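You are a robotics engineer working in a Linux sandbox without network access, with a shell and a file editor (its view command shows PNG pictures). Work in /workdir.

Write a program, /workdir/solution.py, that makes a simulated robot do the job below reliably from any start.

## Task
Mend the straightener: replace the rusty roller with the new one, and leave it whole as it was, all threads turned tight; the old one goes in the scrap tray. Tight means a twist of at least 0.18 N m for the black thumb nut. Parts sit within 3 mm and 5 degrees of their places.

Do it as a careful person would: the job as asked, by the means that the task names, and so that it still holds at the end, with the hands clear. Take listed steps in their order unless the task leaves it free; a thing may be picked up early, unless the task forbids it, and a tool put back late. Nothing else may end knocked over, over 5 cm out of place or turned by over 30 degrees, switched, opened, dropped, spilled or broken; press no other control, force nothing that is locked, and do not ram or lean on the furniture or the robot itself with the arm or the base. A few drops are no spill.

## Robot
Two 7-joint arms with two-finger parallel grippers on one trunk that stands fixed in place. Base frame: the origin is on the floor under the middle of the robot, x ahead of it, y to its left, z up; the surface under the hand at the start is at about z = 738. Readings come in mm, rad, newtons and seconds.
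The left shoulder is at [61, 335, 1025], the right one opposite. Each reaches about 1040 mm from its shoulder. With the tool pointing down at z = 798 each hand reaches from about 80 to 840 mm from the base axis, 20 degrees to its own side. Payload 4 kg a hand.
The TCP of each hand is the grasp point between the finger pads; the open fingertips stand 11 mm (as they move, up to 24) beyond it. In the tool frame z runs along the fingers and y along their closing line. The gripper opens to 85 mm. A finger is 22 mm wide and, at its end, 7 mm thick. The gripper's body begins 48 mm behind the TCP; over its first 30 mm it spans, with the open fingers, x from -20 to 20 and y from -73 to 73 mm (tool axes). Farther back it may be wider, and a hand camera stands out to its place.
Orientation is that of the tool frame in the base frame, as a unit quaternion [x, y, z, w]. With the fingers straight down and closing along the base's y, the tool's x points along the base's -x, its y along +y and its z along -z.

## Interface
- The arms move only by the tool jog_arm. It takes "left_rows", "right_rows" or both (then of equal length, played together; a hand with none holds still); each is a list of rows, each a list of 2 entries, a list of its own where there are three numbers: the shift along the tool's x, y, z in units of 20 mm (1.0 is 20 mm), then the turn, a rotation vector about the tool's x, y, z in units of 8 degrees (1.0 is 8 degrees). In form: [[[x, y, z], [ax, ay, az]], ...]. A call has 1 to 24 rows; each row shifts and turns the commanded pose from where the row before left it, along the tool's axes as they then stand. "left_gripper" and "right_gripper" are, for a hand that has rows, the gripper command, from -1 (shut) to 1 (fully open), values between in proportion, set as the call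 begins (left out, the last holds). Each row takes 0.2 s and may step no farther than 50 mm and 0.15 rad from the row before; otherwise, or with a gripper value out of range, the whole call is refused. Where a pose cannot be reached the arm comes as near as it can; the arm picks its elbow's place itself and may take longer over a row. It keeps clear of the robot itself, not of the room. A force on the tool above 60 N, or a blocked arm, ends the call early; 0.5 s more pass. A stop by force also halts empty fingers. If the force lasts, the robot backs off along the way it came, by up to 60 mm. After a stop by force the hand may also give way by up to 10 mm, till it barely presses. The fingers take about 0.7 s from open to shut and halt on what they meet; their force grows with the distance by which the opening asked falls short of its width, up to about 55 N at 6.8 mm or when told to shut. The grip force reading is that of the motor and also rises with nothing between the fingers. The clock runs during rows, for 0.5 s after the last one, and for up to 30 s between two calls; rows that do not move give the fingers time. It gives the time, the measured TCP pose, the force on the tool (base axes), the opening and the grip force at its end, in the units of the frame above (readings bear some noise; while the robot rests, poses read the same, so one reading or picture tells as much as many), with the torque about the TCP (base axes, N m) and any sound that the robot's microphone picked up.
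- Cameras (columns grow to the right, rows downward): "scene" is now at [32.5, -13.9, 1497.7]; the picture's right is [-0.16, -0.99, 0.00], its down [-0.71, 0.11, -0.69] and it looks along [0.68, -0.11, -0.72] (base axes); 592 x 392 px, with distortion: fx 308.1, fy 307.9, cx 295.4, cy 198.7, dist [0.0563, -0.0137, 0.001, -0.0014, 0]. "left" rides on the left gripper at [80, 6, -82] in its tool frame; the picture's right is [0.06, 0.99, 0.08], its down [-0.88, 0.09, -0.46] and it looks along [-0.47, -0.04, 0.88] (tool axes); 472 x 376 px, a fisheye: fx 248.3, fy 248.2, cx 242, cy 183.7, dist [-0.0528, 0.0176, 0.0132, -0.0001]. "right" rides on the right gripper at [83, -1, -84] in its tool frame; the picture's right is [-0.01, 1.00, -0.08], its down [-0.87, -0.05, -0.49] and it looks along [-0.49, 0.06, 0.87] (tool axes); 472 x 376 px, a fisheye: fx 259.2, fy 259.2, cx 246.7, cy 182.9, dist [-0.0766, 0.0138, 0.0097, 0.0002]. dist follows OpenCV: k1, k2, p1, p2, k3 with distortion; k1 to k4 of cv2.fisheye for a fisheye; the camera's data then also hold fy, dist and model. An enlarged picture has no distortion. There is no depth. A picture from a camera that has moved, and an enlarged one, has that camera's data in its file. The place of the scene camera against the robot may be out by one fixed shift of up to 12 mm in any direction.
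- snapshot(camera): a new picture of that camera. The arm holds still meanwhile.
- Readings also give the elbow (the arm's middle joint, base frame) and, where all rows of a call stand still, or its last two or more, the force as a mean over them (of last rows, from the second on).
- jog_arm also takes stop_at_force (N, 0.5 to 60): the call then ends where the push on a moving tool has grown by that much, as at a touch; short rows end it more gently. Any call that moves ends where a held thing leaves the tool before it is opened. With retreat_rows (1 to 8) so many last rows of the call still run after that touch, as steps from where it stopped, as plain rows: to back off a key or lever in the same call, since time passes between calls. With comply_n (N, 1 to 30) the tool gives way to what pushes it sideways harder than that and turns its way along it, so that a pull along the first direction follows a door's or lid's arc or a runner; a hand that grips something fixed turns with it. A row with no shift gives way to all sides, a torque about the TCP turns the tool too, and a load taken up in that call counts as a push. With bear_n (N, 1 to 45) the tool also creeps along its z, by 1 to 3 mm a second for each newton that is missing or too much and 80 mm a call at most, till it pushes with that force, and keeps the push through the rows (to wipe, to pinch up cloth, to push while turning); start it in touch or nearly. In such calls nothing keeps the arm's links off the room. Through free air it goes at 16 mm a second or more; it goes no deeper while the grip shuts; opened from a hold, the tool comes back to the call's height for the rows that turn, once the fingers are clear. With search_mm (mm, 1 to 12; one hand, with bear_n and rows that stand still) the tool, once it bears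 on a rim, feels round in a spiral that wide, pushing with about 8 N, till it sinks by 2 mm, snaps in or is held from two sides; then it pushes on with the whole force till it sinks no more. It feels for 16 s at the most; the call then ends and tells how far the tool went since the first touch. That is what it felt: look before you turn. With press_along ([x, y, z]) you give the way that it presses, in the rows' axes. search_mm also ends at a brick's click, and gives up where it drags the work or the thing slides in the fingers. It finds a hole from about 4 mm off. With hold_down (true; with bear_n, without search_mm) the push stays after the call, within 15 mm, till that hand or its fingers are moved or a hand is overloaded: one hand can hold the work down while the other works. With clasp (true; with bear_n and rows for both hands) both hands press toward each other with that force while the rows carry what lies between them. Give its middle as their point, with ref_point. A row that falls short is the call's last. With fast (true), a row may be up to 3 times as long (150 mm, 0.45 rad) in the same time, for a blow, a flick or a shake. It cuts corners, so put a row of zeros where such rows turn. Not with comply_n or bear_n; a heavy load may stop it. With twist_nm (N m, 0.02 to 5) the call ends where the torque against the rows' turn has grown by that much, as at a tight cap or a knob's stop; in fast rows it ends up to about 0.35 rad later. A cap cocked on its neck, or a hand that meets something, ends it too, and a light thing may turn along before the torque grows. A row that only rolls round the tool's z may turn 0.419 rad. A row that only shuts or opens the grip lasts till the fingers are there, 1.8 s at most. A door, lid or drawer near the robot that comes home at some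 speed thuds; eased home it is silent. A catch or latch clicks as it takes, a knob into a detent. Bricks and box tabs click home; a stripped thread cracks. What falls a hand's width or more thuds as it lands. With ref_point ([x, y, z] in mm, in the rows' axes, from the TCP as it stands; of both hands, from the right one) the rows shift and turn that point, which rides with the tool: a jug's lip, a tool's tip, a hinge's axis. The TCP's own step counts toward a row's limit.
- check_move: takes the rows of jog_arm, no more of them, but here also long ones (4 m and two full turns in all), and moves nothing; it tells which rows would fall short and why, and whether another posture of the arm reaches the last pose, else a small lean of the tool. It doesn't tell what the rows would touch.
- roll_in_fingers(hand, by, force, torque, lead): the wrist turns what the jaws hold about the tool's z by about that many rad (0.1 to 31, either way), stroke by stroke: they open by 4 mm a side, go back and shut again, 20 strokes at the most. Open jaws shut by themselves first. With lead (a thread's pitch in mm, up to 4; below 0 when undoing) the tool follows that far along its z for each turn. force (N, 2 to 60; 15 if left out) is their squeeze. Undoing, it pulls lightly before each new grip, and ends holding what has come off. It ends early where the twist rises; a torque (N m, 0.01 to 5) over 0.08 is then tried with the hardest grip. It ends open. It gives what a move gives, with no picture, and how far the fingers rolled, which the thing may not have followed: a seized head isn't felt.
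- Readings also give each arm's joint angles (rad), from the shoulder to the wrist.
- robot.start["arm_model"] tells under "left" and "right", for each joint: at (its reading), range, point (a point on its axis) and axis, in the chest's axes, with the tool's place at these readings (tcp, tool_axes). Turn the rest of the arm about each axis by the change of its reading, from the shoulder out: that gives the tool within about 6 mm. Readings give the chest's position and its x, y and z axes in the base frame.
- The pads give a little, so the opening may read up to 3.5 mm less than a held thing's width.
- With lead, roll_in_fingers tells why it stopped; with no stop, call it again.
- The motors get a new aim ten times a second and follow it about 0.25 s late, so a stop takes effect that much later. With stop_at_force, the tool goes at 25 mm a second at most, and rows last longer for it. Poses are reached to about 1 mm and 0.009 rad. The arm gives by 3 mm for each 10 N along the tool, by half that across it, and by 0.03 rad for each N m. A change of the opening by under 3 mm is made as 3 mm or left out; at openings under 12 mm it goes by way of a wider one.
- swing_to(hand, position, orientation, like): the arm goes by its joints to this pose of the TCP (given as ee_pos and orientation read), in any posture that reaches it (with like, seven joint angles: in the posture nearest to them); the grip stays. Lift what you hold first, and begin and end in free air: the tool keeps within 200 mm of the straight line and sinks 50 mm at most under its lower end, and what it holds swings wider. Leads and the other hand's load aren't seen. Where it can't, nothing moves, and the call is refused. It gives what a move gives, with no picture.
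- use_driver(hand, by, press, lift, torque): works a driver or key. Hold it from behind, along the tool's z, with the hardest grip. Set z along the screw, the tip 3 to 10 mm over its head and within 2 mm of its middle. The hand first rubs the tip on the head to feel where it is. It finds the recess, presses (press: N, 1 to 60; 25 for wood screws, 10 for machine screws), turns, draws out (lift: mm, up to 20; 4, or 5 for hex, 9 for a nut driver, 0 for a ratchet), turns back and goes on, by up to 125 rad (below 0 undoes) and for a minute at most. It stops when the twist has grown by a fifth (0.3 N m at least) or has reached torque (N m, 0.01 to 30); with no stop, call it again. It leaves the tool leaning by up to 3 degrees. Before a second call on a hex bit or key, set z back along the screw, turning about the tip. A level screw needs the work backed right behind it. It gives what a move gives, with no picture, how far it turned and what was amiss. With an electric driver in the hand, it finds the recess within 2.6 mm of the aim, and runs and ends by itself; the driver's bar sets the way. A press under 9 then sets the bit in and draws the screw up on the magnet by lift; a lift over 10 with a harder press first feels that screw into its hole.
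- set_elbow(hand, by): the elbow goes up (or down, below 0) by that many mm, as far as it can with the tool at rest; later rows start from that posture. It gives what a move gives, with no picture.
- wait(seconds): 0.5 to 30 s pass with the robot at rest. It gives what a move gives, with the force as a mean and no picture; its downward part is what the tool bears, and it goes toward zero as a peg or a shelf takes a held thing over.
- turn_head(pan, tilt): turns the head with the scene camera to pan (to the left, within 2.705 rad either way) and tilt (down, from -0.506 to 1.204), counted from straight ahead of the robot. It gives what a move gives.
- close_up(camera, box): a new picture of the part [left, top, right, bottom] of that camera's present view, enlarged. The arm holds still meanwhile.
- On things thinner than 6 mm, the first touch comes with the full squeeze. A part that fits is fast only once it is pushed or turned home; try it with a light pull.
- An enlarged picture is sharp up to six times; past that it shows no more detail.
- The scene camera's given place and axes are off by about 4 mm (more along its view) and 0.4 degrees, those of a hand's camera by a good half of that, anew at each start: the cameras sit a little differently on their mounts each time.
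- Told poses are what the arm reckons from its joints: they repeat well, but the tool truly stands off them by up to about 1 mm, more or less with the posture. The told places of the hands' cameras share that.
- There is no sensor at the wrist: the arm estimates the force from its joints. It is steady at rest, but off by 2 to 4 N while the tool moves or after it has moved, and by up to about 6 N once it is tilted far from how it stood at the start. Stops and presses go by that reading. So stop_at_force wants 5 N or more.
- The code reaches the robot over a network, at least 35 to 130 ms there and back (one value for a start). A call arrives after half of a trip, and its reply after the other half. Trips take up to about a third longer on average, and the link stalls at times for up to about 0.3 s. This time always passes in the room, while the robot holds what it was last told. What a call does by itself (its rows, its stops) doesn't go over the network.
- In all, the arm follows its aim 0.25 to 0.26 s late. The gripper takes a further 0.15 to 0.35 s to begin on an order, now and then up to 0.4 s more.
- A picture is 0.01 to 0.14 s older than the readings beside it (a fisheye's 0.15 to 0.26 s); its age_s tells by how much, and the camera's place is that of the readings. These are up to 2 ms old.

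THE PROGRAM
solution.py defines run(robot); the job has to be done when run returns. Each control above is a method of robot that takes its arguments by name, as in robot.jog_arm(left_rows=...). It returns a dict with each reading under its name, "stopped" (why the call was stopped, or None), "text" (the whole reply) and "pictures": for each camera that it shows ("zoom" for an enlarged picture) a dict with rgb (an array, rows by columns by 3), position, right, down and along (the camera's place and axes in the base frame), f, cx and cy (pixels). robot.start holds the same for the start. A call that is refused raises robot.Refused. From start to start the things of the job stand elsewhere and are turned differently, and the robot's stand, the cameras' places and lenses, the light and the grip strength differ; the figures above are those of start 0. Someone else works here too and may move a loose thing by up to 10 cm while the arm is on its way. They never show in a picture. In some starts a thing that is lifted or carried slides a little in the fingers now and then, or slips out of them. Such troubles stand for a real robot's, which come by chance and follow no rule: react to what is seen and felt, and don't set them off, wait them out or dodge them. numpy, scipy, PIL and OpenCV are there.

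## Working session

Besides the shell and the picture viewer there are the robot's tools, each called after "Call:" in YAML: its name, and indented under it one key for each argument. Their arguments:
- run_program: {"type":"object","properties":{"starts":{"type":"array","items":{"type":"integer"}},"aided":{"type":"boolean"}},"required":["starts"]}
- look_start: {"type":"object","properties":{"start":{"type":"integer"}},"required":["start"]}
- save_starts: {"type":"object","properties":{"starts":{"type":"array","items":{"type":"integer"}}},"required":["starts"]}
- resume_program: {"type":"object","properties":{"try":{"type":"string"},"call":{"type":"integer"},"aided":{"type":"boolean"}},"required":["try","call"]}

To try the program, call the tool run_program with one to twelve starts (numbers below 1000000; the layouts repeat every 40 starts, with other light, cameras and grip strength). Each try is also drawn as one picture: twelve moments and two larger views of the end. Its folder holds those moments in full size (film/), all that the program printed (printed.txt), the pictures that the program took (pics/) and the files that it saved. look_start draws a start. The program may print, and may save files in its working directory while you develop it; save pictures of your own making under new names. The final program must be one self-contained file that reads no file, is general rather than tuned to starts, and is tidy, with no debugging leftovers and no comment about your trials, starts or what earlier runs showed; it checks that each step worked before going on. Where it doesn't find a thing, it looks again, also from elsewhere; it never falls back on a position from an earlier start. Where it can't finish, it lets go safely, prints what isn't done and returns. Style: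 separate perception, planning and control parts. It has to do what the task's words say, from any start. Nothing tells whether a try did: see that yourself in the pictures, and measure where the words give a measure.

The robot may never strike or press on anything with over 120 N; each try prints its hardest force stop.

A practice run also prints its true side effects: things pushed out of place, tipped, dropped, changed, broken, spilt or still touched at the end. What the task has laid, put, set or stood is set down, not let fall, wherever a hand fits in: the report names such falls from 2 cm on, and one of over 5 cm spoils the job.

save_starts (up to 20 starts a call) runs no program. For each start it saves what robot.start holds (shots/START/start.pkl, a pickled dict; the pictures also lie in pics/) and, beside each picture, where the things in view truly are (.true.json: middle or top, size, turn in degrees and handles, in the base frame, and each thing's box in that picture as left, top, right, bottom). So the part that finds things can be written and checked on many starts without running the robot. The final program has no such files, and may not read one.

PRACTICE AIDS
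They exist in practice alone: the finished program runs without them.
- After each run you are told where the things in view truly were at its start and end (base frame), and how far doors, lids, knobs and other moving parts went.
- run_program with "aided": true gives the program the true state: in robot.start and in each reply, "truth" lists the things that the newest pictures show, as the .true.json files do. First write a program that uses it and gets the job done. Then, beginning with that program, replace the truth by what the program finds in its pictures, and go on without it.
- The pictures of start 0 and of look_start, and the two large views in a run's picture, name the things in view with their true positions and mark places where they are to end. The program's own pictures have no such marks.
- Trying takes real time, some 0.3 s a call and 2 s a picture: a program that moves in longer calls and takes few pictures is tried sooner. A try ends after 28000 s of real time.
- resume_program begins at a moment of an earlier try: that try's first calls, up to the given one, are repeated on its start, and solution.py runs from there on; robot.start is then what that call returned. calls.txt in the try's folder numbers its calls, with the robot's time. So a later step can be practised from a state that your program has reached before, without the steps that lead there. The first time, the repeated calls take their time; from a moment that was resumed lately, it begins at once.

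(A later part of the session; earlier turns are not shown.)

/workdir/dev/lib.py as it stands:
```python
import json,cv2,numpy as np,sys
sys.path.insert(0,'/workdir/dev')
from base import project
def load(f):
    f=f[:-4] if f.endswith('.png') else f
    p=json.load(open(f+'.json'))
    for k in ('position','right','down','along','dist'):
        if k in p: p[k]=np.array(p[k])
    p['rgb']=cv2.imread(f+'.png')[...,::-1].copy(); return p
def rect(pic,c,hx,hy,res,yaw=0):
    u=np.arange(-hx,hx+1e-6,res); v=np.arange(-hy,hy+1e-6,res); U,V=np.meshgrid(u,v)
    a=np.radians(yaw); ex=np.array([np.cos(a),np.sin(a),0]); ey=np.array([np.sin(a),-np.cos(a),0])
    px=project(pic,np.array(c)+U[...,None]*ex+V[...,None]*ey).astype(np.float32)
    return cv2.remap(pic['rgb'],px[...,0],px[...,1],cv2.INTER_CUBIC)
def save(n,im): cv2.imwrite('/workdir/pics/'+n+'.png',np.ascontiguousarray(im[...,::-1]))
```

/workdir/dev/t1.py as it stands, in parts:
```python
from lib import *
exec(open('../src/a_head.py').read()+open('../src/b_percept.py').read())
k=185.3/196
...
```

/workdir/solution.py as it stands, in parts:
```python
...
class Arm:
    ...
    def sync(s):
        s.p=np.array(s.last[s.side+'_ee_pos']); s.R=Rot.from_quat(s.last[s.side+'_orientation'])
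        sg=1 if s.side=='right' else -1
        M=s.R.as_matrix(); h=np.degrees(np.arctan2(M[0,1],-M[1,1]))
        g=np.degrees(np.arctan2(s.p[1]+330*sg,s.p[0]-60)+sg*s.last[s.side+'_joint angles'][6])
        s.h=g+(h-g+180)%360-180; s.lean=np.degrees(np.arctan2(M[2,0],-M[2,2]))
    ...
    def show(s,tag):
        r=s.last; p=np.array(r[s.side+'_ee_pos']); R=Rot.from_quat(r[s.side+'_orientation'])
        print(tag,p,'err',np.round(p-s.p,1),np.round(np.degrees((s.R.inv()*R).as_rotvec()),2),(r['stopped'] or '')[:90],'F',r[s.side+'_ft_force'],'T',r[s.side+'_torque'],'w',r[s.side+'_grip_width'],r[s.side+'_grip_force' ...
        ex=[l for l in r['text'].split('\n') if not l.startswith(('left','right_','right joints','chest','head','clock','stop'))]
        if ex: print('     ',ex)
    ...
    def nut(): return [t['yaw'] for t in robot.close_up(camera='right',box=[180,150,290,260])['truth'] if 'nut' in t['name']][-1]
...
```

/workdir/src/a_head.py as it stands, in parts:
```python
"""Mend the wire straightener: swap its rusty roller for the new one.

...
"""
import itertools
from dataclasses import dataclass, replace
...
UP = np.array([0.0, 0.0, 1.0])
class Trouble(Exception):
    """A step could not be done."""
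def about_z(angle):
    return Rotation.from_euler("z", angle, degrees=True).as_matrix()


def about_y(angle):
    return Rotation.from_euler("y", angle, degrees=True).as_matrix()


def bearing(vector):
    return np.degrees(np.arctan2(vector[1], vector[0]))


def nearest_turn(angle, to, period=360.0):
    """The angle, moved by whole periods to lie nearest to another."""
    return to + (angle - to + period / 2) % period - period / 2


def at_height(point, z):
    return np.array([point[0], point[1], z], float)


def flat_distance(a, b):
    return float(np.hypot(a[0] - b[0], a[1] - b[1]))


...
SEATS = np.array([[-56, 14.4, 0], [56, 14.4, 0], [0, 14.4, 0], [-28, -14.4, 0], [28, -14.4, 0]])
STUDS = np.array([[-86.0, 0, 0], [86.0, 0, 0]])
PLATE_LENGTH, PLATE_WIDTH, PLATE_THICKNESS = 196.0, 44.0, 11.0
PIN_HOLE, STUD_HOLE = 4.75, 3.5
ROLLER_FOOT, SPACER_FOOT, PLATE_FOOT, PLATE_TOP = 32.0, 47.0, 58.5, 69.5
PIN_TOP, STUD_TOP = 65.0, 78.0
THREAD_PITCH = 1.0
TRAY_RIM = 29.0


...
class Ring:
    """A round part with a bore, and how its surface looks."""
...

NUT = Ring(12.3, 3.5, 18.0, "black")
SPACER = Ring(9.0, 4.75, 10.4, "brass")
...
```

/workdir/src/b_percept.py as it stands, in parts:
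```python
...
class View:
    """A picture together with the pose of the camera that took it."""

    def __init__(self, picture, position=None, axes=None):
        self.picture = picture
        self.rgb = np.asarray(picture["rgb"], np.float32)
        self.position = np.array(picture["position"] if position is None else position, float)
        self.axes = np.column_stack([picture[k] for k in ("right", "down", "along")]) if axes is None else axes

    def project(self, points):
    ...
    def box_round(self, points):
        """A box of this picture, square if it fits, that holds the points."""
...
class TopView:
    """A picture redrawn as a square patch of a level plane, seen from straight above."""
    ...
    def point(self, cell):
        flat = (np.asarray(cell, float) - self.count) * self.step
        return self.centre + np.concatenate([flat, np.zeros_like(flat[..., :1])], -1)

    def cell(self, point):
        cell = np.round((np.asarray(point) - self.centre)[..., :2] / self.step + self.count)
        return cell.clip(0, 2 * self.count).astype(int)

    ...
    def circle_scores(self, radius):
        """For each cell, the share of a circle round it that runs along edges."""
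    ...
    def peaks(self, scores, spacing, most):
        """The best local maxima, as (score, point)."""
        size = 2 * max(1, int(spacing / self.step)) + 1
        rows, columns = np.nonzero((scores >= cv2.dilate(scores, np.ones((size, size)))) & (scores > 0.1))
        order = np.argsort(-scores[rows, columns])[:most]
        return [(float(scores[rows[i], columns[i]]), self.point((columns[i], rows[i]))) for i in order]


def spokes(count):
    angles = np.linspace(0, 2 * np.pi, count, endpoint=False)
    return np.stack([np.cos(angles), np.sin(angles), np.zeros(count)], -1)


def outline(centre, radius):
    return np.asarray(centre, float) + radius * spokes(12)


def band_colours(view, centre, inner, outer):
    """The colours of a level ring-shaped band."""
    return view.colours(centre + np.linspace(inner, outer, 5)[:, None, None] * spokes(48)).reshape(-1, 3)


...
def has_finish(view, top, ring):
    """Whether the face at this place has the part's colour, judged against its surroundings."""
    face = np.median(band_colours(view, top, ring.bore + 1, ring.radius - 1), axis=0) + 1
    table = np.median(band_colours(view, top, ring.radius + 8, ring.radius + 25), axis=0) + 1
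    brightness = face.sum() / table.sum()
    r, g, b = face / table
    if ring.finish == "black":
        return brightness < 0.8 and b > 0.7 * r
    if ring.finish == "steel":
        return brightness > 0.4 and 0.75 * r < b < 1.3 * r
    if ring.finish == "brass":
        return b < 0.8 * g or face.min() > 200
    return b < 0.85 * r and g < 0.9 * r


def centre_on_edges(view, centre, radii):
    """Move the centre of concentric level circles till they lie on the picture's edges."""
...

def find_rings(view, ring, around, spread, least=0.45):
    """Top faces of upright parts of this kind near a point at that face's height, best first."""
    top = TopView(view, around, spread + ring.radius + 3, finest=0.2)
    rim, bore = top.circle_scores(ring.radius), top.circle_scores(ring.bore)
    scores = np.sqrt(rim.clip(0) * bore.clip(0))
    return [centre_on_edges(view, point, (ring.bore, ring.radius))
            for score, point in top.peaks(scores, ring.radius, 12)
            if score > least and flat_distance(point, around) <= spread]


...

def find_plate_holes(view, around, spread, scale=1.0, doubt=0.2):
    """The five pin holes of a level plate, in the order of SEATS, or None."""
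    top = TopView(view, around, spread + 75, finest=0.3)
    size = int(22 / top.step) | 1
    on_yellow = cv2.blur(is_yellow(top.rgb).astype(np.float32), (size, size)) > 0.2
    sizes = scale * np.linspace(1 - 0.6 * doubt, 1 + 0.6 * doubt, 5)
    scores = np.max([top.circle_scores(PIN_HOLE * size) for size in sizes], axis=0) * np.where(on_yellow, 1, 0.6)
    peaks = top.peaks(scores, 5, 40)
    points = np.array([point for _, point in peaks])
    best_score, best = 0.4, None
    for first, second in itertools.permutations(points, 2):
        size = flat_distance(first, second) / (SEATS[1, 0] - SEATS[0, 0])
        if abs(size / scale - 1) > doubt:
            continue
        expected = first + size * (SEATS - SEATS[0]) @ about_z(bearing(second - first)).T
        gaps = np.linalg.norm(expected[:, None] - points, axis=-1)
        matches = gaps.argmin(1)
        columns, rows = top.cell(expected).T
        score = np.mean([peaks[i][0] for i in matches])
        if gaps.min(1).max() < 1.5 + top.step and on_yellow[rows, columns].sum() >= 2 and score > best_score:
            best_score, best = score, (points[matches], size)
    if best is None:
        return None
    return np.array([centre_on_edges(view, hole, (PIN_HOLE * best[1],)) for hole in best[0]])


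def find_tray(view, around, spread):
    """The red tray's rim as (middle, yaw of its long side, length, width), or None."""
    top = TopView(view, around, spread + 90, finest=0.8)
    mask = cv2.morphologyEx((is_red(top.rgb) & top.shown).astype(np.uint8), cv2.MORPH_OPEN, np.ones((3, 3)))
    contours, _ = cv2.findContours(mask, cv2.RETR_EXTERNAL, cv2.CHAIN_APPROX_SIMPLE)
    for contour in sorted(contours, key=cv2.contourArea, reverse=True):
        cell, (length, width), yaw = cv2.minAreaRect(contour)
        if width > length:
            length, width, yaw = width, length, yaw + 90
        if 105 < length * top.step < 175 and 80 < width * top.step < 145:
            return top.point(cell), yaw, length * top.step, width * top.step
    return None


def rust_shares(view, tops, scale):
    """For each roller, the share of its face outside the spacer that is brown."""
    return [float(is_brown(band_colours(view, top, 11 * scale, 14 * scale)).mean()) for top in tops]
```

```bash
cd /workdir && python - <<'E'
import re
s=open('src/a_head.py').read()
s=s.replace("14.4","14.5").replace("PIN_HOLE, STUD_HOLE = 4.75, 3.5","PIN_HOLE = 4.55")
s=s.replace('Ring(12.3, 3.5,','Ring(12.3, 3.45,').replace('4.75','4.5')
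s=s.replace("TRAY_RIM = 29.0\n","BASE_LENGTH, BASE_WIDTH = 236.0, 84.0\nTRAY_LENGTH, TRAY_WIDTH, TRAY_RIM, TRAY_FLOOR = 130.0, 100.0, 29.0, 4.0\nROUGH_TABLE = 740.0\n")
open('src/a_head.py','w').write(s)

s=open('src/b_percept.py').read()
s=s.replace('''    def __init__(self, picture, position=None, axes=None):
        self.picture = picture
        self.rgb = np.asarray(picture["rgb"], np.float32)
        self.position = np.array(picture["position"] if position is None else position, float)
        self.axes = np.column_stack([picture[k] for k in ("right", "down", "along")]) if axes is None else axes
''','''    def __init__(self, picture, carrier=np.eye(3)):
        self.picture = picture
        self.rgb = np.asarray(picture["rgb"], np.float32)
        self.position = np.array(picture["position"], float)
        self.axes = np.column_stack([picture[key] for key in ("right", "down", "along")])
        self.carrier = carrier

    def placed(self, position, axes):
        view = copy.copy(self)
        view.position, view.axes = position, axes
        return view

    def corrected(self, error):
        """This view with the camera shifted and turned by six values in its carrier's axes."""
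        turn = Rotation.from_rotvec(self.carrier @ error[3:], degrees=True).as_matrix()
        return self.placed(self.position + self.carrier @ error[:3], turn @ self.axes)

    def along_sight(self, points, z):
        """Where the lines of sight to these points reach a height."""
        rays = points - self.position
        return self.position + rays * (z - self.position[2]) / rays[..., 2:]
''')
s=s.replace('''def find_tray(''','''def find_patch(view, around, spread, has_colour, lengths, widths):
    """A level, oblong patch of one colour as (middle, yaw of its long side), or None."""
    top = TopView(view, around, spread + lengths[1] / 2, finest=0.8)
    mask = cv2.morphologyEx((has_colour(top.rgb) & top.shown).astype(np.uint8), cv2.MORPH_OPEN, np.ones((3, 3)))
    contours, _ = cv2.findContours(mask, cv2.RETR_EXTERNAL, cv2.CHAIN_APPROX_SIMPLE)
    for contour in sorted(contours, key=cv2.contourArea, reverse=True):
        cell, (length, width), yaw = cv2.minAreaRect(contour)
        if width > length:
            length, width, yaw = width, length, yaw + 90
        if (lengths[0] < length * top.step < lengths[1] and widths[0] < width * top.step < widths[1]
                and cv2.contourArea(contour) > 0.6 * length * width):
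            return top.point(cell), yaw
    return None


def find_plate_roughly(view, around, spread):
    return find_patch(view, around, spread, is_yellow, (140, 250), (30, 90))


def find_tray(view, around, spread):
    return find_patch(view, around, spread, is_red, (110, 175), (85, 145))


def OLD(''')
s=re.sub(r'def OLD\(.*?return None\n\n\n','',s,flags=re.S)
s=s.rstrip()+'''


def crossing_of_sights(sightings):
    """The point nearest to several lines of sight, each given as (view, point on it)."""
    rays = [(point - view.position) / np.linalg.norm(point - view.position) for view, point in sightings]
    across = [np.eye(3) - np.outer(ray, ray) for ray in rays]
    return np.linalg.solve(sum(across), sum(m @ point for m, (_, point) in zip(across, sightings)))


def fit_camera_error(sightings, z):
    """A hand camera's error on its mount, and the true holes, from views of the same holes at a known height."""
    rays = [(holes - view.position) @ view.axes for view, holes in sightings]

    def holes_seen(error):
        views = [view.corrected(error) for view, _ in sightings]
        return np.array([view.along_sight(view.position + ray @ view.axes.T, z) for view, ray in zip(views, rays)])

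    def misfit(error):
        holes = holes_seen(error)
        return np.concatenate([(holes - holes.mean(0)).ravel() / 0.5, error[:3] / 2.5, error[3:] / 0.25])

    error = least_squares(misfit, np.zeros(6)).x
    return error, holes_seen(error).mean(0)


class BareTable:
    """How much plain table top lies round each point near the straightener."""

    def __init__(self, view, around):
        self.top = TopView(view, around, 450, finest=2.0)
        image = cv2.GaussianBlur(np.log(self.top.rgb + 20), (0, 0), 1.2)
        steps = cv2.morphologyEx(image, cv2.MORPH_GRADIENT, np.ones((3, 3))).max(-1)
        _, regions = cv2.connectedComponents(((steps < 0.1) & self.top.shown).astype(np.uint8), connectivity=4)
        columns, rows = self.top.cell(around + 150 * spokes(72)).T
        table = 1 + np.bincount(regions[rows, columns], minlength=2)[1:].argmax()
        self.distances = cv2.distanceTransform((regions == table).astype(np.uint8), cv2.DIST_L2, 5) * self.top.step

    def room(self, points):
        columns, rows = self.top.cell(points).T
        return float(self.distances[rows, columns].min())


'''
open('src/b_percept.py','w').write(s)
s=open('src/a_head.py').read()
s=s.replace("import itertools","import copy\nimport itertools")
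open('src/a_head.py','w').write(s)
E
cat > src/c_plan.py <<'E'
# =============================================================================
# Planning
# A hand's place is that of its pinch: the point on the tool's axis, a little
# short of the fingertips, at which it holds the low parts of this job.
# =============================================================================

SIDES = {"left": 1, "right": -1}
PINCH, FINGERTIP, WRIST = 18.0, 24.0, -309.5
REACH, ROLL_RANGE = 724.0, 125.0
LEANS = (0, 3, 6, 9, 12, 16, 20, 25, 30)
JAW_GAP = 4.5
CAMERA = np.array([82.0, 0.0, -83.0 - PINCH])
FREE_SIGHT = np.array([-0.22, 0.0, 0.975])


@dataclass(frozen=True)
class Stance:
    """Where a hand's camera side points, and how far its fingers lean that way."""
    heading: float
    lean: float = 0.0

    @property
    def axes(self):
        return about_z(self.heading) @ np.diag([1.0, -1.0, -1.0]) @ about_y(self.lean)

    @property
    def tip_depth(self):
        """How far the lowest corner of the fingers lies under the pinch."""
        lean = np.radians(self.lean)
        return (FINGERTIP - PINCH) * np.cos(lean) + 11 * abs(np.sin(lean))

    def pinch_for(self, foot):
        """The pinch that takes a part which stands here."""
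        return foot + (self.tip_depth + 2) * UP


@dataclass(frozen=True)
class Block:
    """An upright obstacle: a rectangle, widened all round by a radius, that reaches up to its top."""
    top: np.ndarray
    radius: float = 0.0
    yaw: float = 0.0
    length: float = 0.0
    width: float = 0.0

    def gap(self, points):
        local = (points - self.top) @ about_z(self.yaw)
        aside = np.linalg.norm((abs(local[:, :2]) - (self.length / 2, self.width / 2)).clip(0), axis=1)
        return np.min(aside[local[:, 2] < 1] - self.radius, initial=np.inf)


@dataclass(frozen=True)
class Site:
    """Where a hand takes or leaves a part: its foot and width, what stands near, and a heading that it must keep."""
    foot: np.ndarray
    width: float
    blocks: list
    along: float = None


def least_gap(blocks, points):
    return min((block.gap(points) for block in blocks), default=np.inf)


def tray_walls(rim, yaw):
    along, across = about_z(yaw).T[:2]
    return ([Block(rim + side * along * (TRAY_LENGTH / 2 - 5), 3, yaw, width=TRAY_WIDTH) for side in (-1, 1)]
            + [Block(rim + side * across * (TRAY_WIDTH / 2 - 5), 3, yaw, length=TRAY_LENGTH) for side in (-1, 1)])


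def hand_outline(opening):
    """The lower edges of pads, finger links, knuckles, body and camera, in tool axes from the pinch."""
    steps = ((11, 0, 0), (11, 7, 0), (7.5, 13, 7), (11, 7, 25), (7.5, 13, 25), (15, 28, 42), (20, 45, 68))
    points = [(x, side * (opening / 2 + out), FINGERTIP - PINCH - up)
              for half, out, up in steps for x in np.linspace(-half, half, 5) for side in (-1, 1)]
    return np.vstack([points, outline(CAMERA + 18 * UP, 25)])


def shoulder(side):
    return np.array([60.0, 330.0 * SIDES[side], 1025.0])


def azimuth(side, point):
    return bearing(point - shoulder(side))


def reaches(side, pinch, stance):
    wrist = pinch + (WRIST - PINCH) * stance.axes[:, 2]
    return (np.linalg.norm(wrist - shoulder(side)) <= REACH and flat_distance(wrist, shoulder(side)) > 170
            and abs(stance.heading - azimuth(side, pinch)) <= ROLL_RANGE)


def best_stance(side, site, lean, travel_z):
    """The stance with this lean that leaves the fingers most room, as (merit, stance), or None."""
    ahead = azimuth(side, site.foot)
    headings = ahead + np.arange(-120, 121, 5) if site.along is None else site.along + 180 * np.arange(-2, 3)
    hand = hand_outline(site.width + 2 * JAW_GAP)
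    options = []
    for heading in headings:
        stance = Stance(heading, lean)
        pinch = stance.pinch_for(site.foot)
        if reaches(side, pinch, stance) and reaches(side, at_height(pinch, travel_z), stance):
            gap = least_gap(site.blocks, pinch + hand @ stance.axes.T)
            if gap > 1.5:
                options.append((min(gap, 10) - abs(heading - ahead) / 150, stance))
    return max(options, key=lambda option: option[0], default=None)


def plan_carry(side, sites, travel_z, leans=LEANS):
    """A stance for each site, all with one lean so that the part stays upright, or None."""
    plans = []
    for lean in leans:
        options = [best_stance(side, site, lean, travel_z) for site in sites]
        if all(options):
            plans.append((sum(merit for merit, _ in options) - lean / 2, [stance for _, stance in options]))
        if len(plans) == 3:
            break
    return max(plans, key=lambda plan: plan[0], default=(0, None))[1]


def plan_spin(side, pinch):
    """The two ends, anticlockwise one first, of a long turn of the hand about a vertical line through the pinch."""
    ahead = azimuth(side, pinch)
    for lean in LEANS:
        for half in (110, 75, 60, 45) if lean > 9 else (110, 75, 60):
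            ends = Stance(ahead + half, lean), Stance(ahead - half, lean)
            if all(reaches(side, pinch, end) for end in ends):
                return ends
    raise Trouble("the straightener is out of reach")


def plan_look(side, target, distance, travel_z, turn=0.0):
    """A pinch and stance from which the hand's camera sees a point past the fingers, or None."""
    for lean in (0, 10, 20, 30, 40):
        stance = Stance(azimuth(side, target) + turn, lean)
        sight = stance.axes @ FREE_SIGHT
        pinch = target - stance.axes @ CAMERA - distance * sight
        pinch = pinch + sight * max(travel_z - pinch[2], 0) / sight[2]
        if reaches(side, pinch, stance):
            return pinch, stance
    return None


def plan_spot(sides, near, shape, blocks, table, travel_z):
    """The free place on the table, for a part with this outline, that lies nearest to a point."""
    steps = np.arange(-300, 301, 15)
    spots = [near + (x, y, 0) for x in steps for y in steps]
    for spot in sorted(spots, key=lambda spot: flat_distance(spot, near)):
        if (table.room(spot + shape) > 25 and least_gap(blocks, spot + shape) > 45
                and all(reaches(side, at_height(spot, travel_z + 60), Stance(0)) for side in sides)):
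            return spot
    raise Trouble("there is no free place on the table")


E
cat > dev/t2.py <<'E'
from lib import *
import time
exec(open('../src/a_head.py').read()+open('../src/b_percept.py').read()+open('../src/c_plan.py').read())
ims=[]
for s in list(range(45))+list(range(80,85)):
    v=View(load(f'../shots/{s}/pics/000_scene')); T=json.load(open(f'../shots/{s}/pics/000_scene.true.json'))['things']
    tt=[t for t in T if 'plate' in t['name']]
    p=find_plate_roughly(v,[620,-80,810],300)
    print(s,p and tt and ((p[0]-tt[0]['centre'])[:2].round().tolist(),round(nearest_turn(p[1]-tt[0]['yaw'],0,180))),end='; ')
    if p and s%3==0:
        b=BareTable(v,at_height(p[0],740)); im=b.top.rgb.copy(); im[b.distances>25]*=(0.6,1,0.6); ims.append(cv2.resize(im.astype(np.uint8),(260,260)))
ims=ims[:15]
save('m1',np.vstack([np.hstack(ims[i:i+5]) for i in range(0,15,5)]))
E
cd dev && python t2.py
```

```text
0 ([-8.0, 9.0], -1); 1 ([3.0, 9.0], 0); 2 ([-27.0, -2.0], 0); 3 ([-8.0, 0.0], 0); 4 ([4.0, 4.0], 1); 5 ([-6.0, -1.0], 1); 6 ([-11.0, 15.0], -1); 7 ([-10.0, 9.0], -1); 8 ([2.0, -5.0], 1); 9 ([-10.0, 6.0], 0); 10 ([-15.0, 1.0], 0); 11 ([0.0, -2.0], -1); 12 ([-19.0, -1.0], 0); 13 ([-6.0, -4.0], 2); 14 ([-6.0, 5.0], -1); 15 ([-6.0, 14.0], 0); 16 ([-20.0, 7.0], 0); 17 ([-10.0, -0.0], 0); 18 ([-11.0, 5.0], 0); 19 ([16.0, -0.0], 1); 20 ([8.0, -2.0], 0); 21 ([-12.0, 0.0], -2); 22 ([-3.0, 2.0], 0); 23 ([-24.0, 11.0], 2); 24 ([-5.0, 11.0], 2); 25 ([-9.0, 6.0], -2); 26 ([-7.0, -3.0], -1); 27 ([-17.0, 2.0], 0); 28 ([8.0, -6.0], 0); 29 ([7.0, -14.0], 2); 30 ([-6.0, -1.0], -1); 31 ([-3.0, -10.0], -1); 32 ([9.0, 8.0], 0); 33 ([-4.0, -5.0], 3); 34 ([-16.0, 10.0], -4); 35 ([5.0, -3.0], 3); 36 ([-1.0, 5.0], 1); 37 ([3.0, 2.0], 3); 38 ([-12.0, 2.0], -2); 39 ([6.0, -1.0], -1); 40 ([1.0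, -4.0], 1); 41 ([7.0, 13.0], 1); 42 ([-16.0, 5.0], -1); 43 ([-14.0, -0.0], 0); 44 ([-18.0, 8.0], 0); 80 ([-9.0, 5.0], 1); 81 ([-9.0, 2.0], -1); 82 ([-19.0, -7.0], 0); 83 ([-22.0, 9.0], 1); 84 ([-9.0, 8.0], 0); 
```

View /workdir/pics/m1.png

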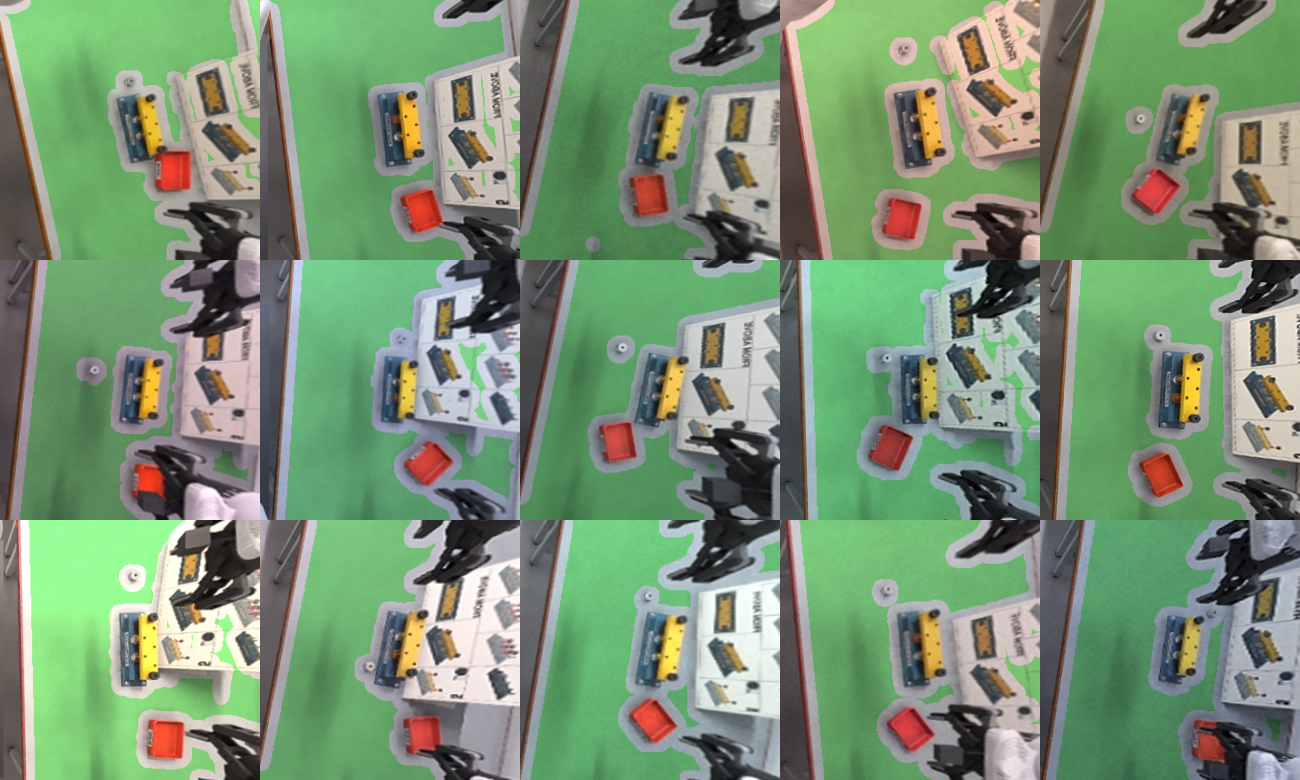

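```bash
cd /workdir && python - <<'E'
s=open('src/a_head.py').read()
i=s.index('@dataclass(frozen=True)\nclass Ring')
s=s[:i]+'''@dataclass(frozen=True)
class Shape:
    """A part's size and finish. A ring has a bore; the plate has a length instead."""
    finish: str
    width: float
    height: float
    bore: float = 0.0
    length: float = 0.0

    def scaled(self, scale):
        return Shape(self.finish, *(scale * size for size in (self.width, self.height, self.bore, self.length)))

    @property
    def radii(self):
        return self.bore / 2, self.width / 2


NUT = Shape("black", 24.6, 18.0, bore=6.9)
SPACER = Shape("brass", 18.0, 10.4, bore=9.0)
NEW_ROLLER = Shape("steel", 30.0, 15.0, bore=9.0)
RUSTY_ROLLER = Shape("rust", 30.0, 15.0, bore=9.0)
PLATE = Shape("yellow", 44.0, 11.0, length=196.0)


@dataclass(frozen=True)
class Place:
    """The middle of a thing's underside and, unless it is round, the way its long side points."""
    foot: np.ndarray
    yaw: float = None


'''
s=s.replace("PLATE_LENGTH, PLATE_WIDTH, PLATE_THICKNESS = 196.0, 44.0, 11.0\n","")
open('src/a_head.py','w').write(s)

s=open('src/b_percept.py').read()
s=s.replace('''    face = np.median(band_colours(view, top, ring.bore + 1, ring.radius - 1), axis=0) + 1
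    table = np.median(band_colours(view, top, ring.radius + 8, ring.radius + 25), axis=0) + 1
''','''    bore, rim = ring.radii
    face = np.median(band_colours(view, top, bore + 1, rim - 1), axis=0) + 1
    table = np.median(band_colours(view, top, rim + 8, rim + 25), axis=0) + 1
''')
i=s.index('def find_rings'); j=s.index('def find_plate_holes')
s=s[:i]+'''def find_rings(view, ring, around, spread):
    """Top faces of upright rings of this size near a point at that face's height, best first."""
    top = TopView(view, around, spread + ring.width / 2 + 3, finest=0.2)
    bore, rim = (top.circle_scores(radius).clip(0) for radius in ring.radii)
    return [centre_on_edges(view, point, ring.radii)
            for score, point in top.peaks(np.sqrt(bore * rim), ring.width / 2, 12)
            if score > 0.4 and flat_distance(point, around) <= spread]


def match_pattern(model, seen):
    """The origin, yaw and scale that lay a level pattern of points on those seen."""
    flat_model, flat_seen = ((points - points.mean(0)) @ (1, 1j, 0) for points in (model, seen))
    turn = np.vdot(flat_model, flat_seen) / np.vdot(flat_model, flat_model)
    yaw, scale = np.degrees(np.angle(turn)), abs(turn)
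    return seen.mean(0) - scale * about_z(yaw) @ model.mean(0), yaw, scale


'''+s[j:]
s=s.replace('''def find_patch(''','''def find_part(view, shape, near, spread):
    """The places of upright parts of this shape that stand near a point, at its height."""
    lift = shape.height * UP
    if shape.bore:
        return [Place(top - lift) for top in find_rings(view, shape, near + lift, spread)]
    holes = find_plate_holes(view, near + lift, spread, shape.length / PLATE.length, doubt=0.04)
    if holes is None:
        return []
    top, yaw, _ = match_pattern(SEATS, holes)
    return [Place(top - lift, yaw)]


def find_patch(''')
s=s.replace('''"""A level, oblong patch of one colour as (middle, yaw of its long side), or None."""''','''"""The place of a level, oblong patch of one colour, or None."""''')
s=s.replace("            return top.point(cell), yaw\n","            return Place(top.point(cell), yaw)\n")
open('src/b_percept.py','w').write(s)

s=open('src/c_plan.py').read()
s=s.replace('''    def pinch_for(self, foot):
        """The pinch that takes a part which stands here."""
        return foot + (self.tip_depth + 2) * UP
''','''    def pinch_for(self, shape, foot):
        """The pinch that takes a part which stands here."""
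        return foot + (self.tip_depth + max(2.0, shape.height - 12)) * UP
''')
s=s.replace('''    """Where a hand takes or leaves a part: its foot and width, what stands near, and a heading that it must keep."""
    foot: np.ndarray
    width: float
    blocks: list
    along: float = None
''','''    """Where a hand takes or leaves a part, and what stands near."""
    shape: Shape
    place: Place
    blocks: list
''')
i=s.index('def best_stance'); j=s.index('def plan_carry')
s=s[:i]+'''def best_stance(side, site, lean, travel_z):
    """The stance with this lean that leaves the fingers most room, as (merit, stance), or None."""
    ahead, yaw = azimuth(side, site.place.foot), site.place.yaw
    hand = hand_outline(site.shape.width + 2 * JAW_GAP)
    options = []
    for heading in ahead + np.arange(-120, 121, 5) if yaw is None else yaw + 180 * np.arange(-2, 3):
        stance = Stance(heading, lean)
        pinch = stance.pinch_for(site.shape, site.place.foot)
        if reaches(side, pinch, stance) and reaches(side, at_height(pinch, travel_z), stance):
            gap = least_gap(site.blocks, pinch + hand @ stance.axes.T)
            if gap > 1.5:
                options.append((min(gap, 10) - abs(heading - ahead) / 150, stance))
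    return max(options, key=lambda option: option[0], default=None)


'''+s[j:]
i=s.index('def plan_spot')
s=s[:i]+'''@dataclass(eq=False)
class Part:
    """A part with its seat on the straightener and, while it is off it, the place where it was last known."""
    name: str
    shape: Shape
    seat: Place
    post_top: float
    place: Place = None

    def block(self, place):
        top = place.foot + self.shape.height * UP
        if self.shape.bore:
            return Block(top, self.shape.width / 2)
        return Block(top, 0, place.yaw, self.shape.length, self.shape.width)


class Bench:
    """What is known of the work place: the straightener, its parts, the tray and the free table."""

    def __init__(self, holes, scene):
        top, self.yaw, self.scale = match_pattern(SEATS, holes)
        self.centre = top - PLATE_TOP * self.scale * UP
        self.table_z = self.centre[2]
        self.travel_z = self.height(PLATE_TOP + NUT.height) + 30
        self.table = BareTable(scene, self.centre)
        self.pins = [at_height(hole, self.table_z) for hole in holes]
        self.studs = [self.point(self.scale * stud) for stud in STUDS]
        self.tray = None
        self.parts = []
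        self.plate = self.add_part("top plate", PLATE, self.centre, PLATE_FOOT, STUD_TOP, self.yaw)
        self.nuts = [self.add_part(f"{order} thumb nut", NUT, stud, PLATE_TOP, STUD_TOP)
                     for order, stud in zip(("first", "second"), self.studs)]

    def height(self, nominal):
        return self.table_z + self.scale * nominal

    def above(self, point, nominal):
        return at_height(point, self.height(nominal))

    def point(self, local):
        return self.centre + about_z(self.yaw) @ local

    def add_part(self, name, shape, post, foot, post_top, yaw=None):
        part = Part(name, shape.scaled(self.scale), Place(self.above(post, foot), yaw), self.height(post_top))
        self.parts.append(part)
        return part

    def blocks(self, but):
        """All that stands on the table, but for one part."""
        k = self.scale
        blocks = [Block(self.above(self.centre, ROLLER_FOOT - 1), 0, self.yaw, k * BASE_LENGTH, k * BASE_WIDTH)]
        for posts, tiers in ((self.pins, ((SPACER_FOOT, 15), (PLATE_FOOT, 9), (PIN_TOP, 4))),
                             (self.studs, ((PLATE_FOOT, 8), (STUD_TOP, 3)))):
            blocks += [Block(self.above(post, top), k * radius) for post in posts for top, radius in tiers]
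        blocks += [part.block(part.place or part.seat) for part in self.parts if part is not but]
        if self.tray:
            blocks += tray_walls(self.tray)
        return blocks

    def site(self, part, place):
        """The site for taking or leaving a part; what stands on its own pin is not in the way."""
        return Site(part.shape, place, [block for block in self.blocks(part)
                                        if block.length or flat_distance(block.top, place.foot) > 3])

    def tray_floor(self):
        return Place(at_height(self.tray.foot, self.table_z + TRAY_FLOOR))

    def is_open_table(self, part, place):
        return least_gap(self.blocks(part), place.foot[None]) > 3

    def free_place(self, part, sides):
        """The free place on the table, in front of the straightener, that is nearest to a part's seat."""
        front = about_z(nearest_turn(self.yaw + 90, 180, 180))[:, 0]
        wanted = at_height(part.seat.foot, self.table_z) + (125 if part is self.plate else 215) * front
        spine = np.linspace(-0.5, 0.5, 9)[:, None] * part.shape.length * about_z(self.yaw)[:, 0]
        blocks, half = self.blocks(part), part.shape.width / 2
        for x, y in sorted(itertools.product(range(-300, 301, 15), repeat=2), key=np.linalg.norm):
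            spot = wanted + (x, y, 0)
            if (self.table.room(spot + spine) > half + 30 and least_gap(blocks, spot + spine) > half + 45
                    and all(reaches(side, spot + 200 * UP, Stance(0)) for side in sides)):
                return Place(spot, part.seat.yaw)
        raise Trouble("there is no free place on the table")

    def search_points(self):
        """Points from which looks of SEARCH_SPREAD cover the table round the straightener."""
        shifts = ((0, -170), (-200, -150), (0, 170), (-200, 150), (100, 0), (0, -400), (0, 400), (-200, -400), (-200, 400))
        return [self.centre + (x, y, 0) for x, y in shifts]


'''
s=s.replace('''def tray_walls(rim, yaw):
    along''','''def tray_walls(tray):
    rim, yaw = tray.foot, tray.yaw
    along''')
s=s.replace("JAW_GAP = 4.5\n","JAW_GAP = 4.5\nSEARCH_SPREAD = 170.0\n")
open('src/c_plan.py','w').write(s)
E
cat > src/d_robot.py <<'E'
# =============================================================================
# Control: arms and cameras
# =============================================================================

STILL = [[0.0, 0.0, 0.0], [0.0, 0.0, 0.0]]
TOUCH = 6.0


def rows_between(poses):
    """The rows of jog_arm that lead through these (pinch, axes) poses."""
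    return [[(((q - PINCH * b[:, 2]) - (p - PINCH * a[:, 2])) @ a / 20).tolist(),
             (Rotation.from_matrix(a.T @ b).as_rotvec(degrees=True) / 8).tolist()]
            for (p, a), (q, b) in zip(poses, poses[1:])]


class Arm:
    """Moves one arm to poses in the base frame, keeping track of the pose that it is commanded to."""

    def __init__(self, robot, side):
        self.robot, self.side, self.reply = robot, side, robot.start
        self.aim_as_measured()

    def reading(self, name):
        return np.array(self.reply[f"{self.side}_{name}"])

    @property
    def axes(self):
        return Rotation.from_quat(self.reading("orientation")).as_matrix()

    @property
    def pinch(self):
        return self.reading("ee_pos") + PINCH * self.axes[:, 2]

    @property
    def heading(self):
        roughly = azimuth(self.side, self.pinch) - SIDES[self.side] * np.degrees(self.reading("joint angles")[6])
        return nearest_turn(bearing(self.axes[:, 1]) + 90, roughly)

    def aim_as_measured(self):
        self.aim, self.aim_axes = self.pinch, self.axes
        self.stance = Stance(self.heading, np.degrees(np.arctan2(self.axes[2, 0], -self.axes[2, 2])))

    def follow_drift(self):
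        """Draw the tracked pose toward the measured one, since rows only tell steps."""
        self.aim = self.aim + 0.3 * (self.pinch - self.aim)
        error = Rotation.from_matrix(self.aim_axes.T @ self.axes).as_rotvec()
        self.aim_axes = self.aim_axes @ Rotation.from_rotvec(0.15 * error).as_matrix()

    def jog(self, rows, opening=None, **stops):
        orders = {f"{self.side}_rows": rows}
        if opening is not None:
            orders[f"{self.side}_gripper"] = opening / 42.5 - 1
        self.reply = self.robot.jog_arm(**orders, **stops)
        return self.reply["stopped"]

    def rest(self):
        self.reply = self.robot.wait(seconds=0.5)

    def move(self, pinch, stance=None, pace=40.0, roll_pace=22.0, opening=None, **stops):
        """Go straight to a pose, by at most pace mm a row. Returns whether an asked stop ended the move."""
        start, first, last = self.aim, self.stance, stance or self.stance
        way, turn = pinch - start, np.array([last.heading - first.heading, last.lean - first.lean])
        only_rolls = last.lean == 0 and np.allclose([*self.aim_axes[:2, 2], *way[:2]], 0, atol=1e-6)
        count = int(np.ceil(max(1, np.linalg.norm(way) / pace,
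                                np.linalg.norm(turn) / (roll_pace if only_rolls else min(roll_pace, 7.5)))))
        rows = rows_between([(start, self.aim_axes)] + [
            (start + t * way, Stance(first.heading + t * turn[0], first.lean + t * turn[1]).axes)
            for t in np.arange(1, count + 1) / count])
        stopped = None
        for piece in np.array_split(np.arange(count), -(-count // 24)):
            stopped = stopped or self.jog([rows[i] for i in piece], opening, **stops)
        self.aim, self.aim_axes, self.stance = np.array(pinch, float), last.axes, last
        if stopped and "as much as was asked" in stopped:
            self.aim = start + way * ((self.pinch - start) @ way) / (way @ way)
        elif stopped and "torque grew" in stopped:
            self.aim_as_measured()
        elif stopped or np.linalg.norm(self.pinch - pinch) > 8:
            self.aim_as_measured()
            raise Trouble(stopped or f"the {self.side} hand did not get to its goal")
        elif not stops and not only_rolls:
            self.follow_drift()
        return bool(stopped)

    def feel_to(self, z, force=TOUCH, pace=1.5):
        """Go straight up or down till something is met. Returns whether it was."""
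        return self.move(at_height(self.aim, z), pace=pace, stop_at_force=force)

    def set_jaws(self, opening):
        if self.jog([STILL], opening):
            self.aim_as_measured()

    def holds(self, width):
        return abs(self.reading("grip_width") + 1 - width) < 3.5


class SceneCamera:
    def __init__(self, robot):
        self.robot = robot
        self.frame = View(robot.start["pictures"]["scene"])

    def whole(self):
        self.frame = View(self.robot.snapshot(camera="scene")["pictures"]["scene"])
        return self.frame

    def look(self, point, radius):
        box = self.frame.box_round(outline(point, radius))
        return View(self.robot.close_up(camera="scene", box=box)["pictures"]["zoom"])


class HandCamera:
    def __init__(self, arm):
        self.arm = arm
        self.frame = View(arm.robot.start["pictures"][arm.side])
        self.mount = (self.frame.position - arm.pinch) @ arm.axes, arm.axes.T @ self.frame.axes
        self.error = np.zeros(6)

    def look(self, point, radius):
        arm = self.arm
        arm.rest()
        frame = self.frame.placed(arm.pinch + arm.axes @ self.mount[0], arm.axes @ self.mount[1])
        reply = arm.robot.close_up(camera=arm.side, box=frame.box_round(outline(point, radius)))
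        return View(reply["pictures"]["zoom"], arm.axes).corrected(self.error)


# =============================================================================
# Control: what a hand can do
# =============================================================================

NEAR_LOOK, WIDE_LOOK, FAR_LOOK = 200.0, 310.0, 430.0
NUDGES = np.vstack([np.zeros(3), 1.6 * spokes(6), 3.0 * spokes(8)])
TIGHT = 0.3


@dataclass
class Hold:
    """A part in the fingers: its foot from the pinch in tool axes, and its yaw from the hand's heading."""
    part: Part
    offset: np.ndarray
    twist: float


class Hand:
    def __init__(self, robot, side):
        self.side = side
        self.arm = Arm(robot, side)
        self.camera = HandCamera(self.arm)
        self.travel_z = ROUGH_TABLE + 145
        self.hold = None

    def rise(self):
        if self.arm.aim[2] < self.travel_z - 3:
            self.arm.move(at_height(self.arm.aim, self.travel_z))

    def go_to(self, pinch, stance, opening=None):
        self.rise()
        self.arm.move(at_height(pinch, max(pinch[2], self.travel_z)), stance, opening=opening)

    def park(self):
        rest = shoulder(self.side) + (215, 30 * SIDES[self.side], 20)
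        if np.linalg.norm(self.arm.aim - rest) > 10:
            self.go_to(rest, Stance(0))

    def overlook(self, point, radius, distance, turn=0.0):
        """A picture of a place on the bench, from above. None where the arm can't get there."""
        pose = plan_look(self.side, point, distance, max(self.travel_z, point[2] + distance - 120), turn)
        if pose is None:
            return None
        self.go_to(*pose)
        return self.camera.look(point, radius)

    def feel_height(self, point, stance):
        """The height of the level surface that lies within 25 mm of this point."""
        self.go_to(point, stance, opening=0)
        self.arm.move(point + (stance.tip_depth + 25) * UP)
        if not self.arm.feel_to(point[2] + stance.tip_depth - 25, pace=2):
            raise Trouble("the top plate wasn't felt")
        z = self.arm.pinch[2] - stance.tip_depth
        self.rise()
        return z

    def reach_round(self, shape, foot, stance):
        """Bring the open fingers down on both sides of a part."""
        arm, pinch = self.arm, stance.pinch_for(shape, foot)
        arm.move(pinch + 30 * UP, stance)
        if arm.move(pinch, pace=4, stop_at_force=TOUCH + 2):
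            if arm.pinch[2] > pinch[2] + 2.5:
                raise Trouble("the fingers met something on the way down")
            arm.move(arm.aim + UP)

    def close_on(self, part):
        self.arm.set_jaws(0)
        if not self.arm.holds(part.shape.width):
            raise Trouble(f"the {part.name} is not in the fingers")

    def seen_hold(self, part, foot):
        """How the part sits in the fingers, given where its foot should be."""
        arm, shape = self.arm, part.shape
        view = self.camera.look(foot + shape.height * UP, max(shape.width / 2 + 8, 0.4 * shape.length))
        places = find_part(view, shape, foot, 7)
        if not places or not arm.holds(shape.width):
            raise Trouble(f"the {part.name} does not sit right in the fingers")
        twist = None if shape.bore else nearest_turn(places[0].yaw - arm.heading, 0, 180)
        return Hold(part, (places[0].foot - arm.pinch) @ arm.axes, twist)

    def check_hold(self):
        seen = self.seen_hold(self.hold.part, self.held_foot())
        if np.linalg.norm(seen.offset - self.hold.offset) > 0.8:
            raise Trouble(f"the {seen.part.name} slid in the fingers")
        self.hold = seen

    def held_foot(self):
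        return self.arm.pinch + self.arm.axes @ self.hold.offset

    def take(self, part, place, stance):
        """Grip a part and lift it clear, off its pins if it is on its seat."""
        self.go_to(place.foot, stance, opening=part.shape.width + 2 * JAW_GAP)
        self.reach_round(part.shape, place.foot, stance)
        self.close_on(part)
        self.lift(part, at_height(self.arm.pinch, place.foot[2]))

    def lift(self, part, foot):
        arm = self.arm
        self.hold = Hold(part, (foot - arm.pinch) @ arm.axes, None if part.shape.bore else 0.0)
        if part.place is None:
            if arm.feel_to(arm.aim[2] + part.post_top + 4 - foot[2], force=25, pace=4):
                raise Trouble(f"the {part.name} does not come off")
            part.place = part.seat
        else:
            self.hold = self.seen_hold(part, foot)
        self.rise()

    def carry_over(self, place, stance):
        """Bring the held part over a place. Returns the pinch at which it would stand there."""
        if place.yaw is not None:
            stance = replace(stance, heading=nearest_turn(place.yaw - self.hold.twist, stance.heading, 180))
        pinch = place.foot - stance.axes @ self.hold.offset
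        self.go_to(pinch, stance)
        if not self.arm.holds(self.hold.part.shape.width):
            raise Trouble(f"the {self.hold.part.name} slipped from the fingers")
        return pinch

    def let_go(self, place):
        part, self.hold = self.hold.part, None
        part.place = place
        self.arm.set_jaws(part.shape.width + 2 * JAW_GAP)

    def lower_to_rest(self, place, stance):
        """Lower the held part onto a flat surface."""
        arm, pinch = self.arm, self.carry_over(place, stance)
        arm.move(pinch + 36 * UP)
        if arm.move(pinch + 8 * UP, pace=4, stop_at_force=TOUCH + 2):
            raise Trouble("something is in the way")
        if not arm.feel_to(pinch[2] - 8):
            raise Trouble("no surface was felt")

    def set_down(self, place, stance):
        self.lower_to_rest(place, stance)
        self.let_go(place)
        self.rise()

    def find_post(self, stance, depth):
        """Lower the held part till its seat's pins are this deep in it. Returns the pinch that would seat it."""
        arm, part = self.arm, self.hold.part
        self.carry_over(part.seat, stance)
        self.check_hold()
        pinch = part.seat.foot - arm.stance.axes @ self.hold.offset
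        entry = pinch[2] + part.post_top - part.seat.foot[2]
        for nudge in NUDGES:
            arm.move(at_height(pinch + nudge, entry + 4))
            arm.move(at_height(pinch + nudge, entry - 6), pace=1.5, stop_at_force=TOUCH)
            if arm.pinch[2] < entry - depth:
                return pinch + nudge
            arm.move(at_height(arm.aim, entry + 4))
            self.check_hold()
        raise Trouble(f"the {part.name} does not go on")

    def slip_on(self, stance):
        """Put the held part on its seat."""
        arm, part = self.arm, self.hold.part
        seated = self.find_post(stance, depth=4)[2]
        arm.feel_to(seated + 3, force=15, pace=3)
        arm.feel_to(seated - 4)
        if arm.pinch[2] > seated + 2.5:
            raise Trouble(f"the {part.name} does not go home")
        self.let_go(None)
        self.rise()

    def sight_nut(self, nut, ends):
        """The top of a nut on its stud, from a look at each end of the hand's turn."""
        top = nut.seat.foot + nut.shape.height * UP
        sightings = []
        for stance in ends:
            self.go_to(top, stance, opening=nut.shape.width + 2 * JAW_GAP)
            view = self.camera.look(top, 24)
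            seen = find_rings(view, nut.shape, top, 8)
            if not seen:
                raise Trouble(f"the {nut.name} is not seen on its stud")
            sightings.append((view, seen[0]))
        return crossing_of_sights(sightings)

    def turn_nut(self, heading, **options):
        """Turn the gripped nut till the hand has this heading, following the thread."""
        arm = self.arm
        lead = THREAD_PITCH * (heading - arm.stance.heading) / 360
        return arm.move(arm.aim + lead * UP, replace(arm.stance, heading=heading), **options)

    def unscrew(self, nut):
        """Turn a nut off its stud and lift it."""
        arm, ends = self.arm, plan_spin(self.side, at_height(nut.seat.foot, self.travel_z))
        nut.seat = Place(at_height(self.sight_nut(nut, ends), nut.seat.foot[2]))
        self.reach_round(nut.shape, nut.seat.foot, ends[1])
        drop, stroke = arm.aim - nut.seat.foot, ends[0].heading - ends[1].heading
        for turned in np.arange(stroke, 10 * 360, stroke):
            self.close_on(nut)
            self.turn_nut(ends[0].heading, twist_nm=1.5)
            level = arm.aim
            if turned > 3 * 360:
                if not arm.feel_to(level[2] + 7, force=TOUCH + 1, pace=2):
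                    return self.lift(nut, arm.pinch - drop)
                arm.feel_to(level[2], force=30, pace=5)
            arm.set_jaws(nut.shape.width + 2 * JAW_GAP)
            arm.move(level, ends[1])
        raise Trouble(f"the {nut.name} does not come off")

    def screw_down(self, nut, ends):
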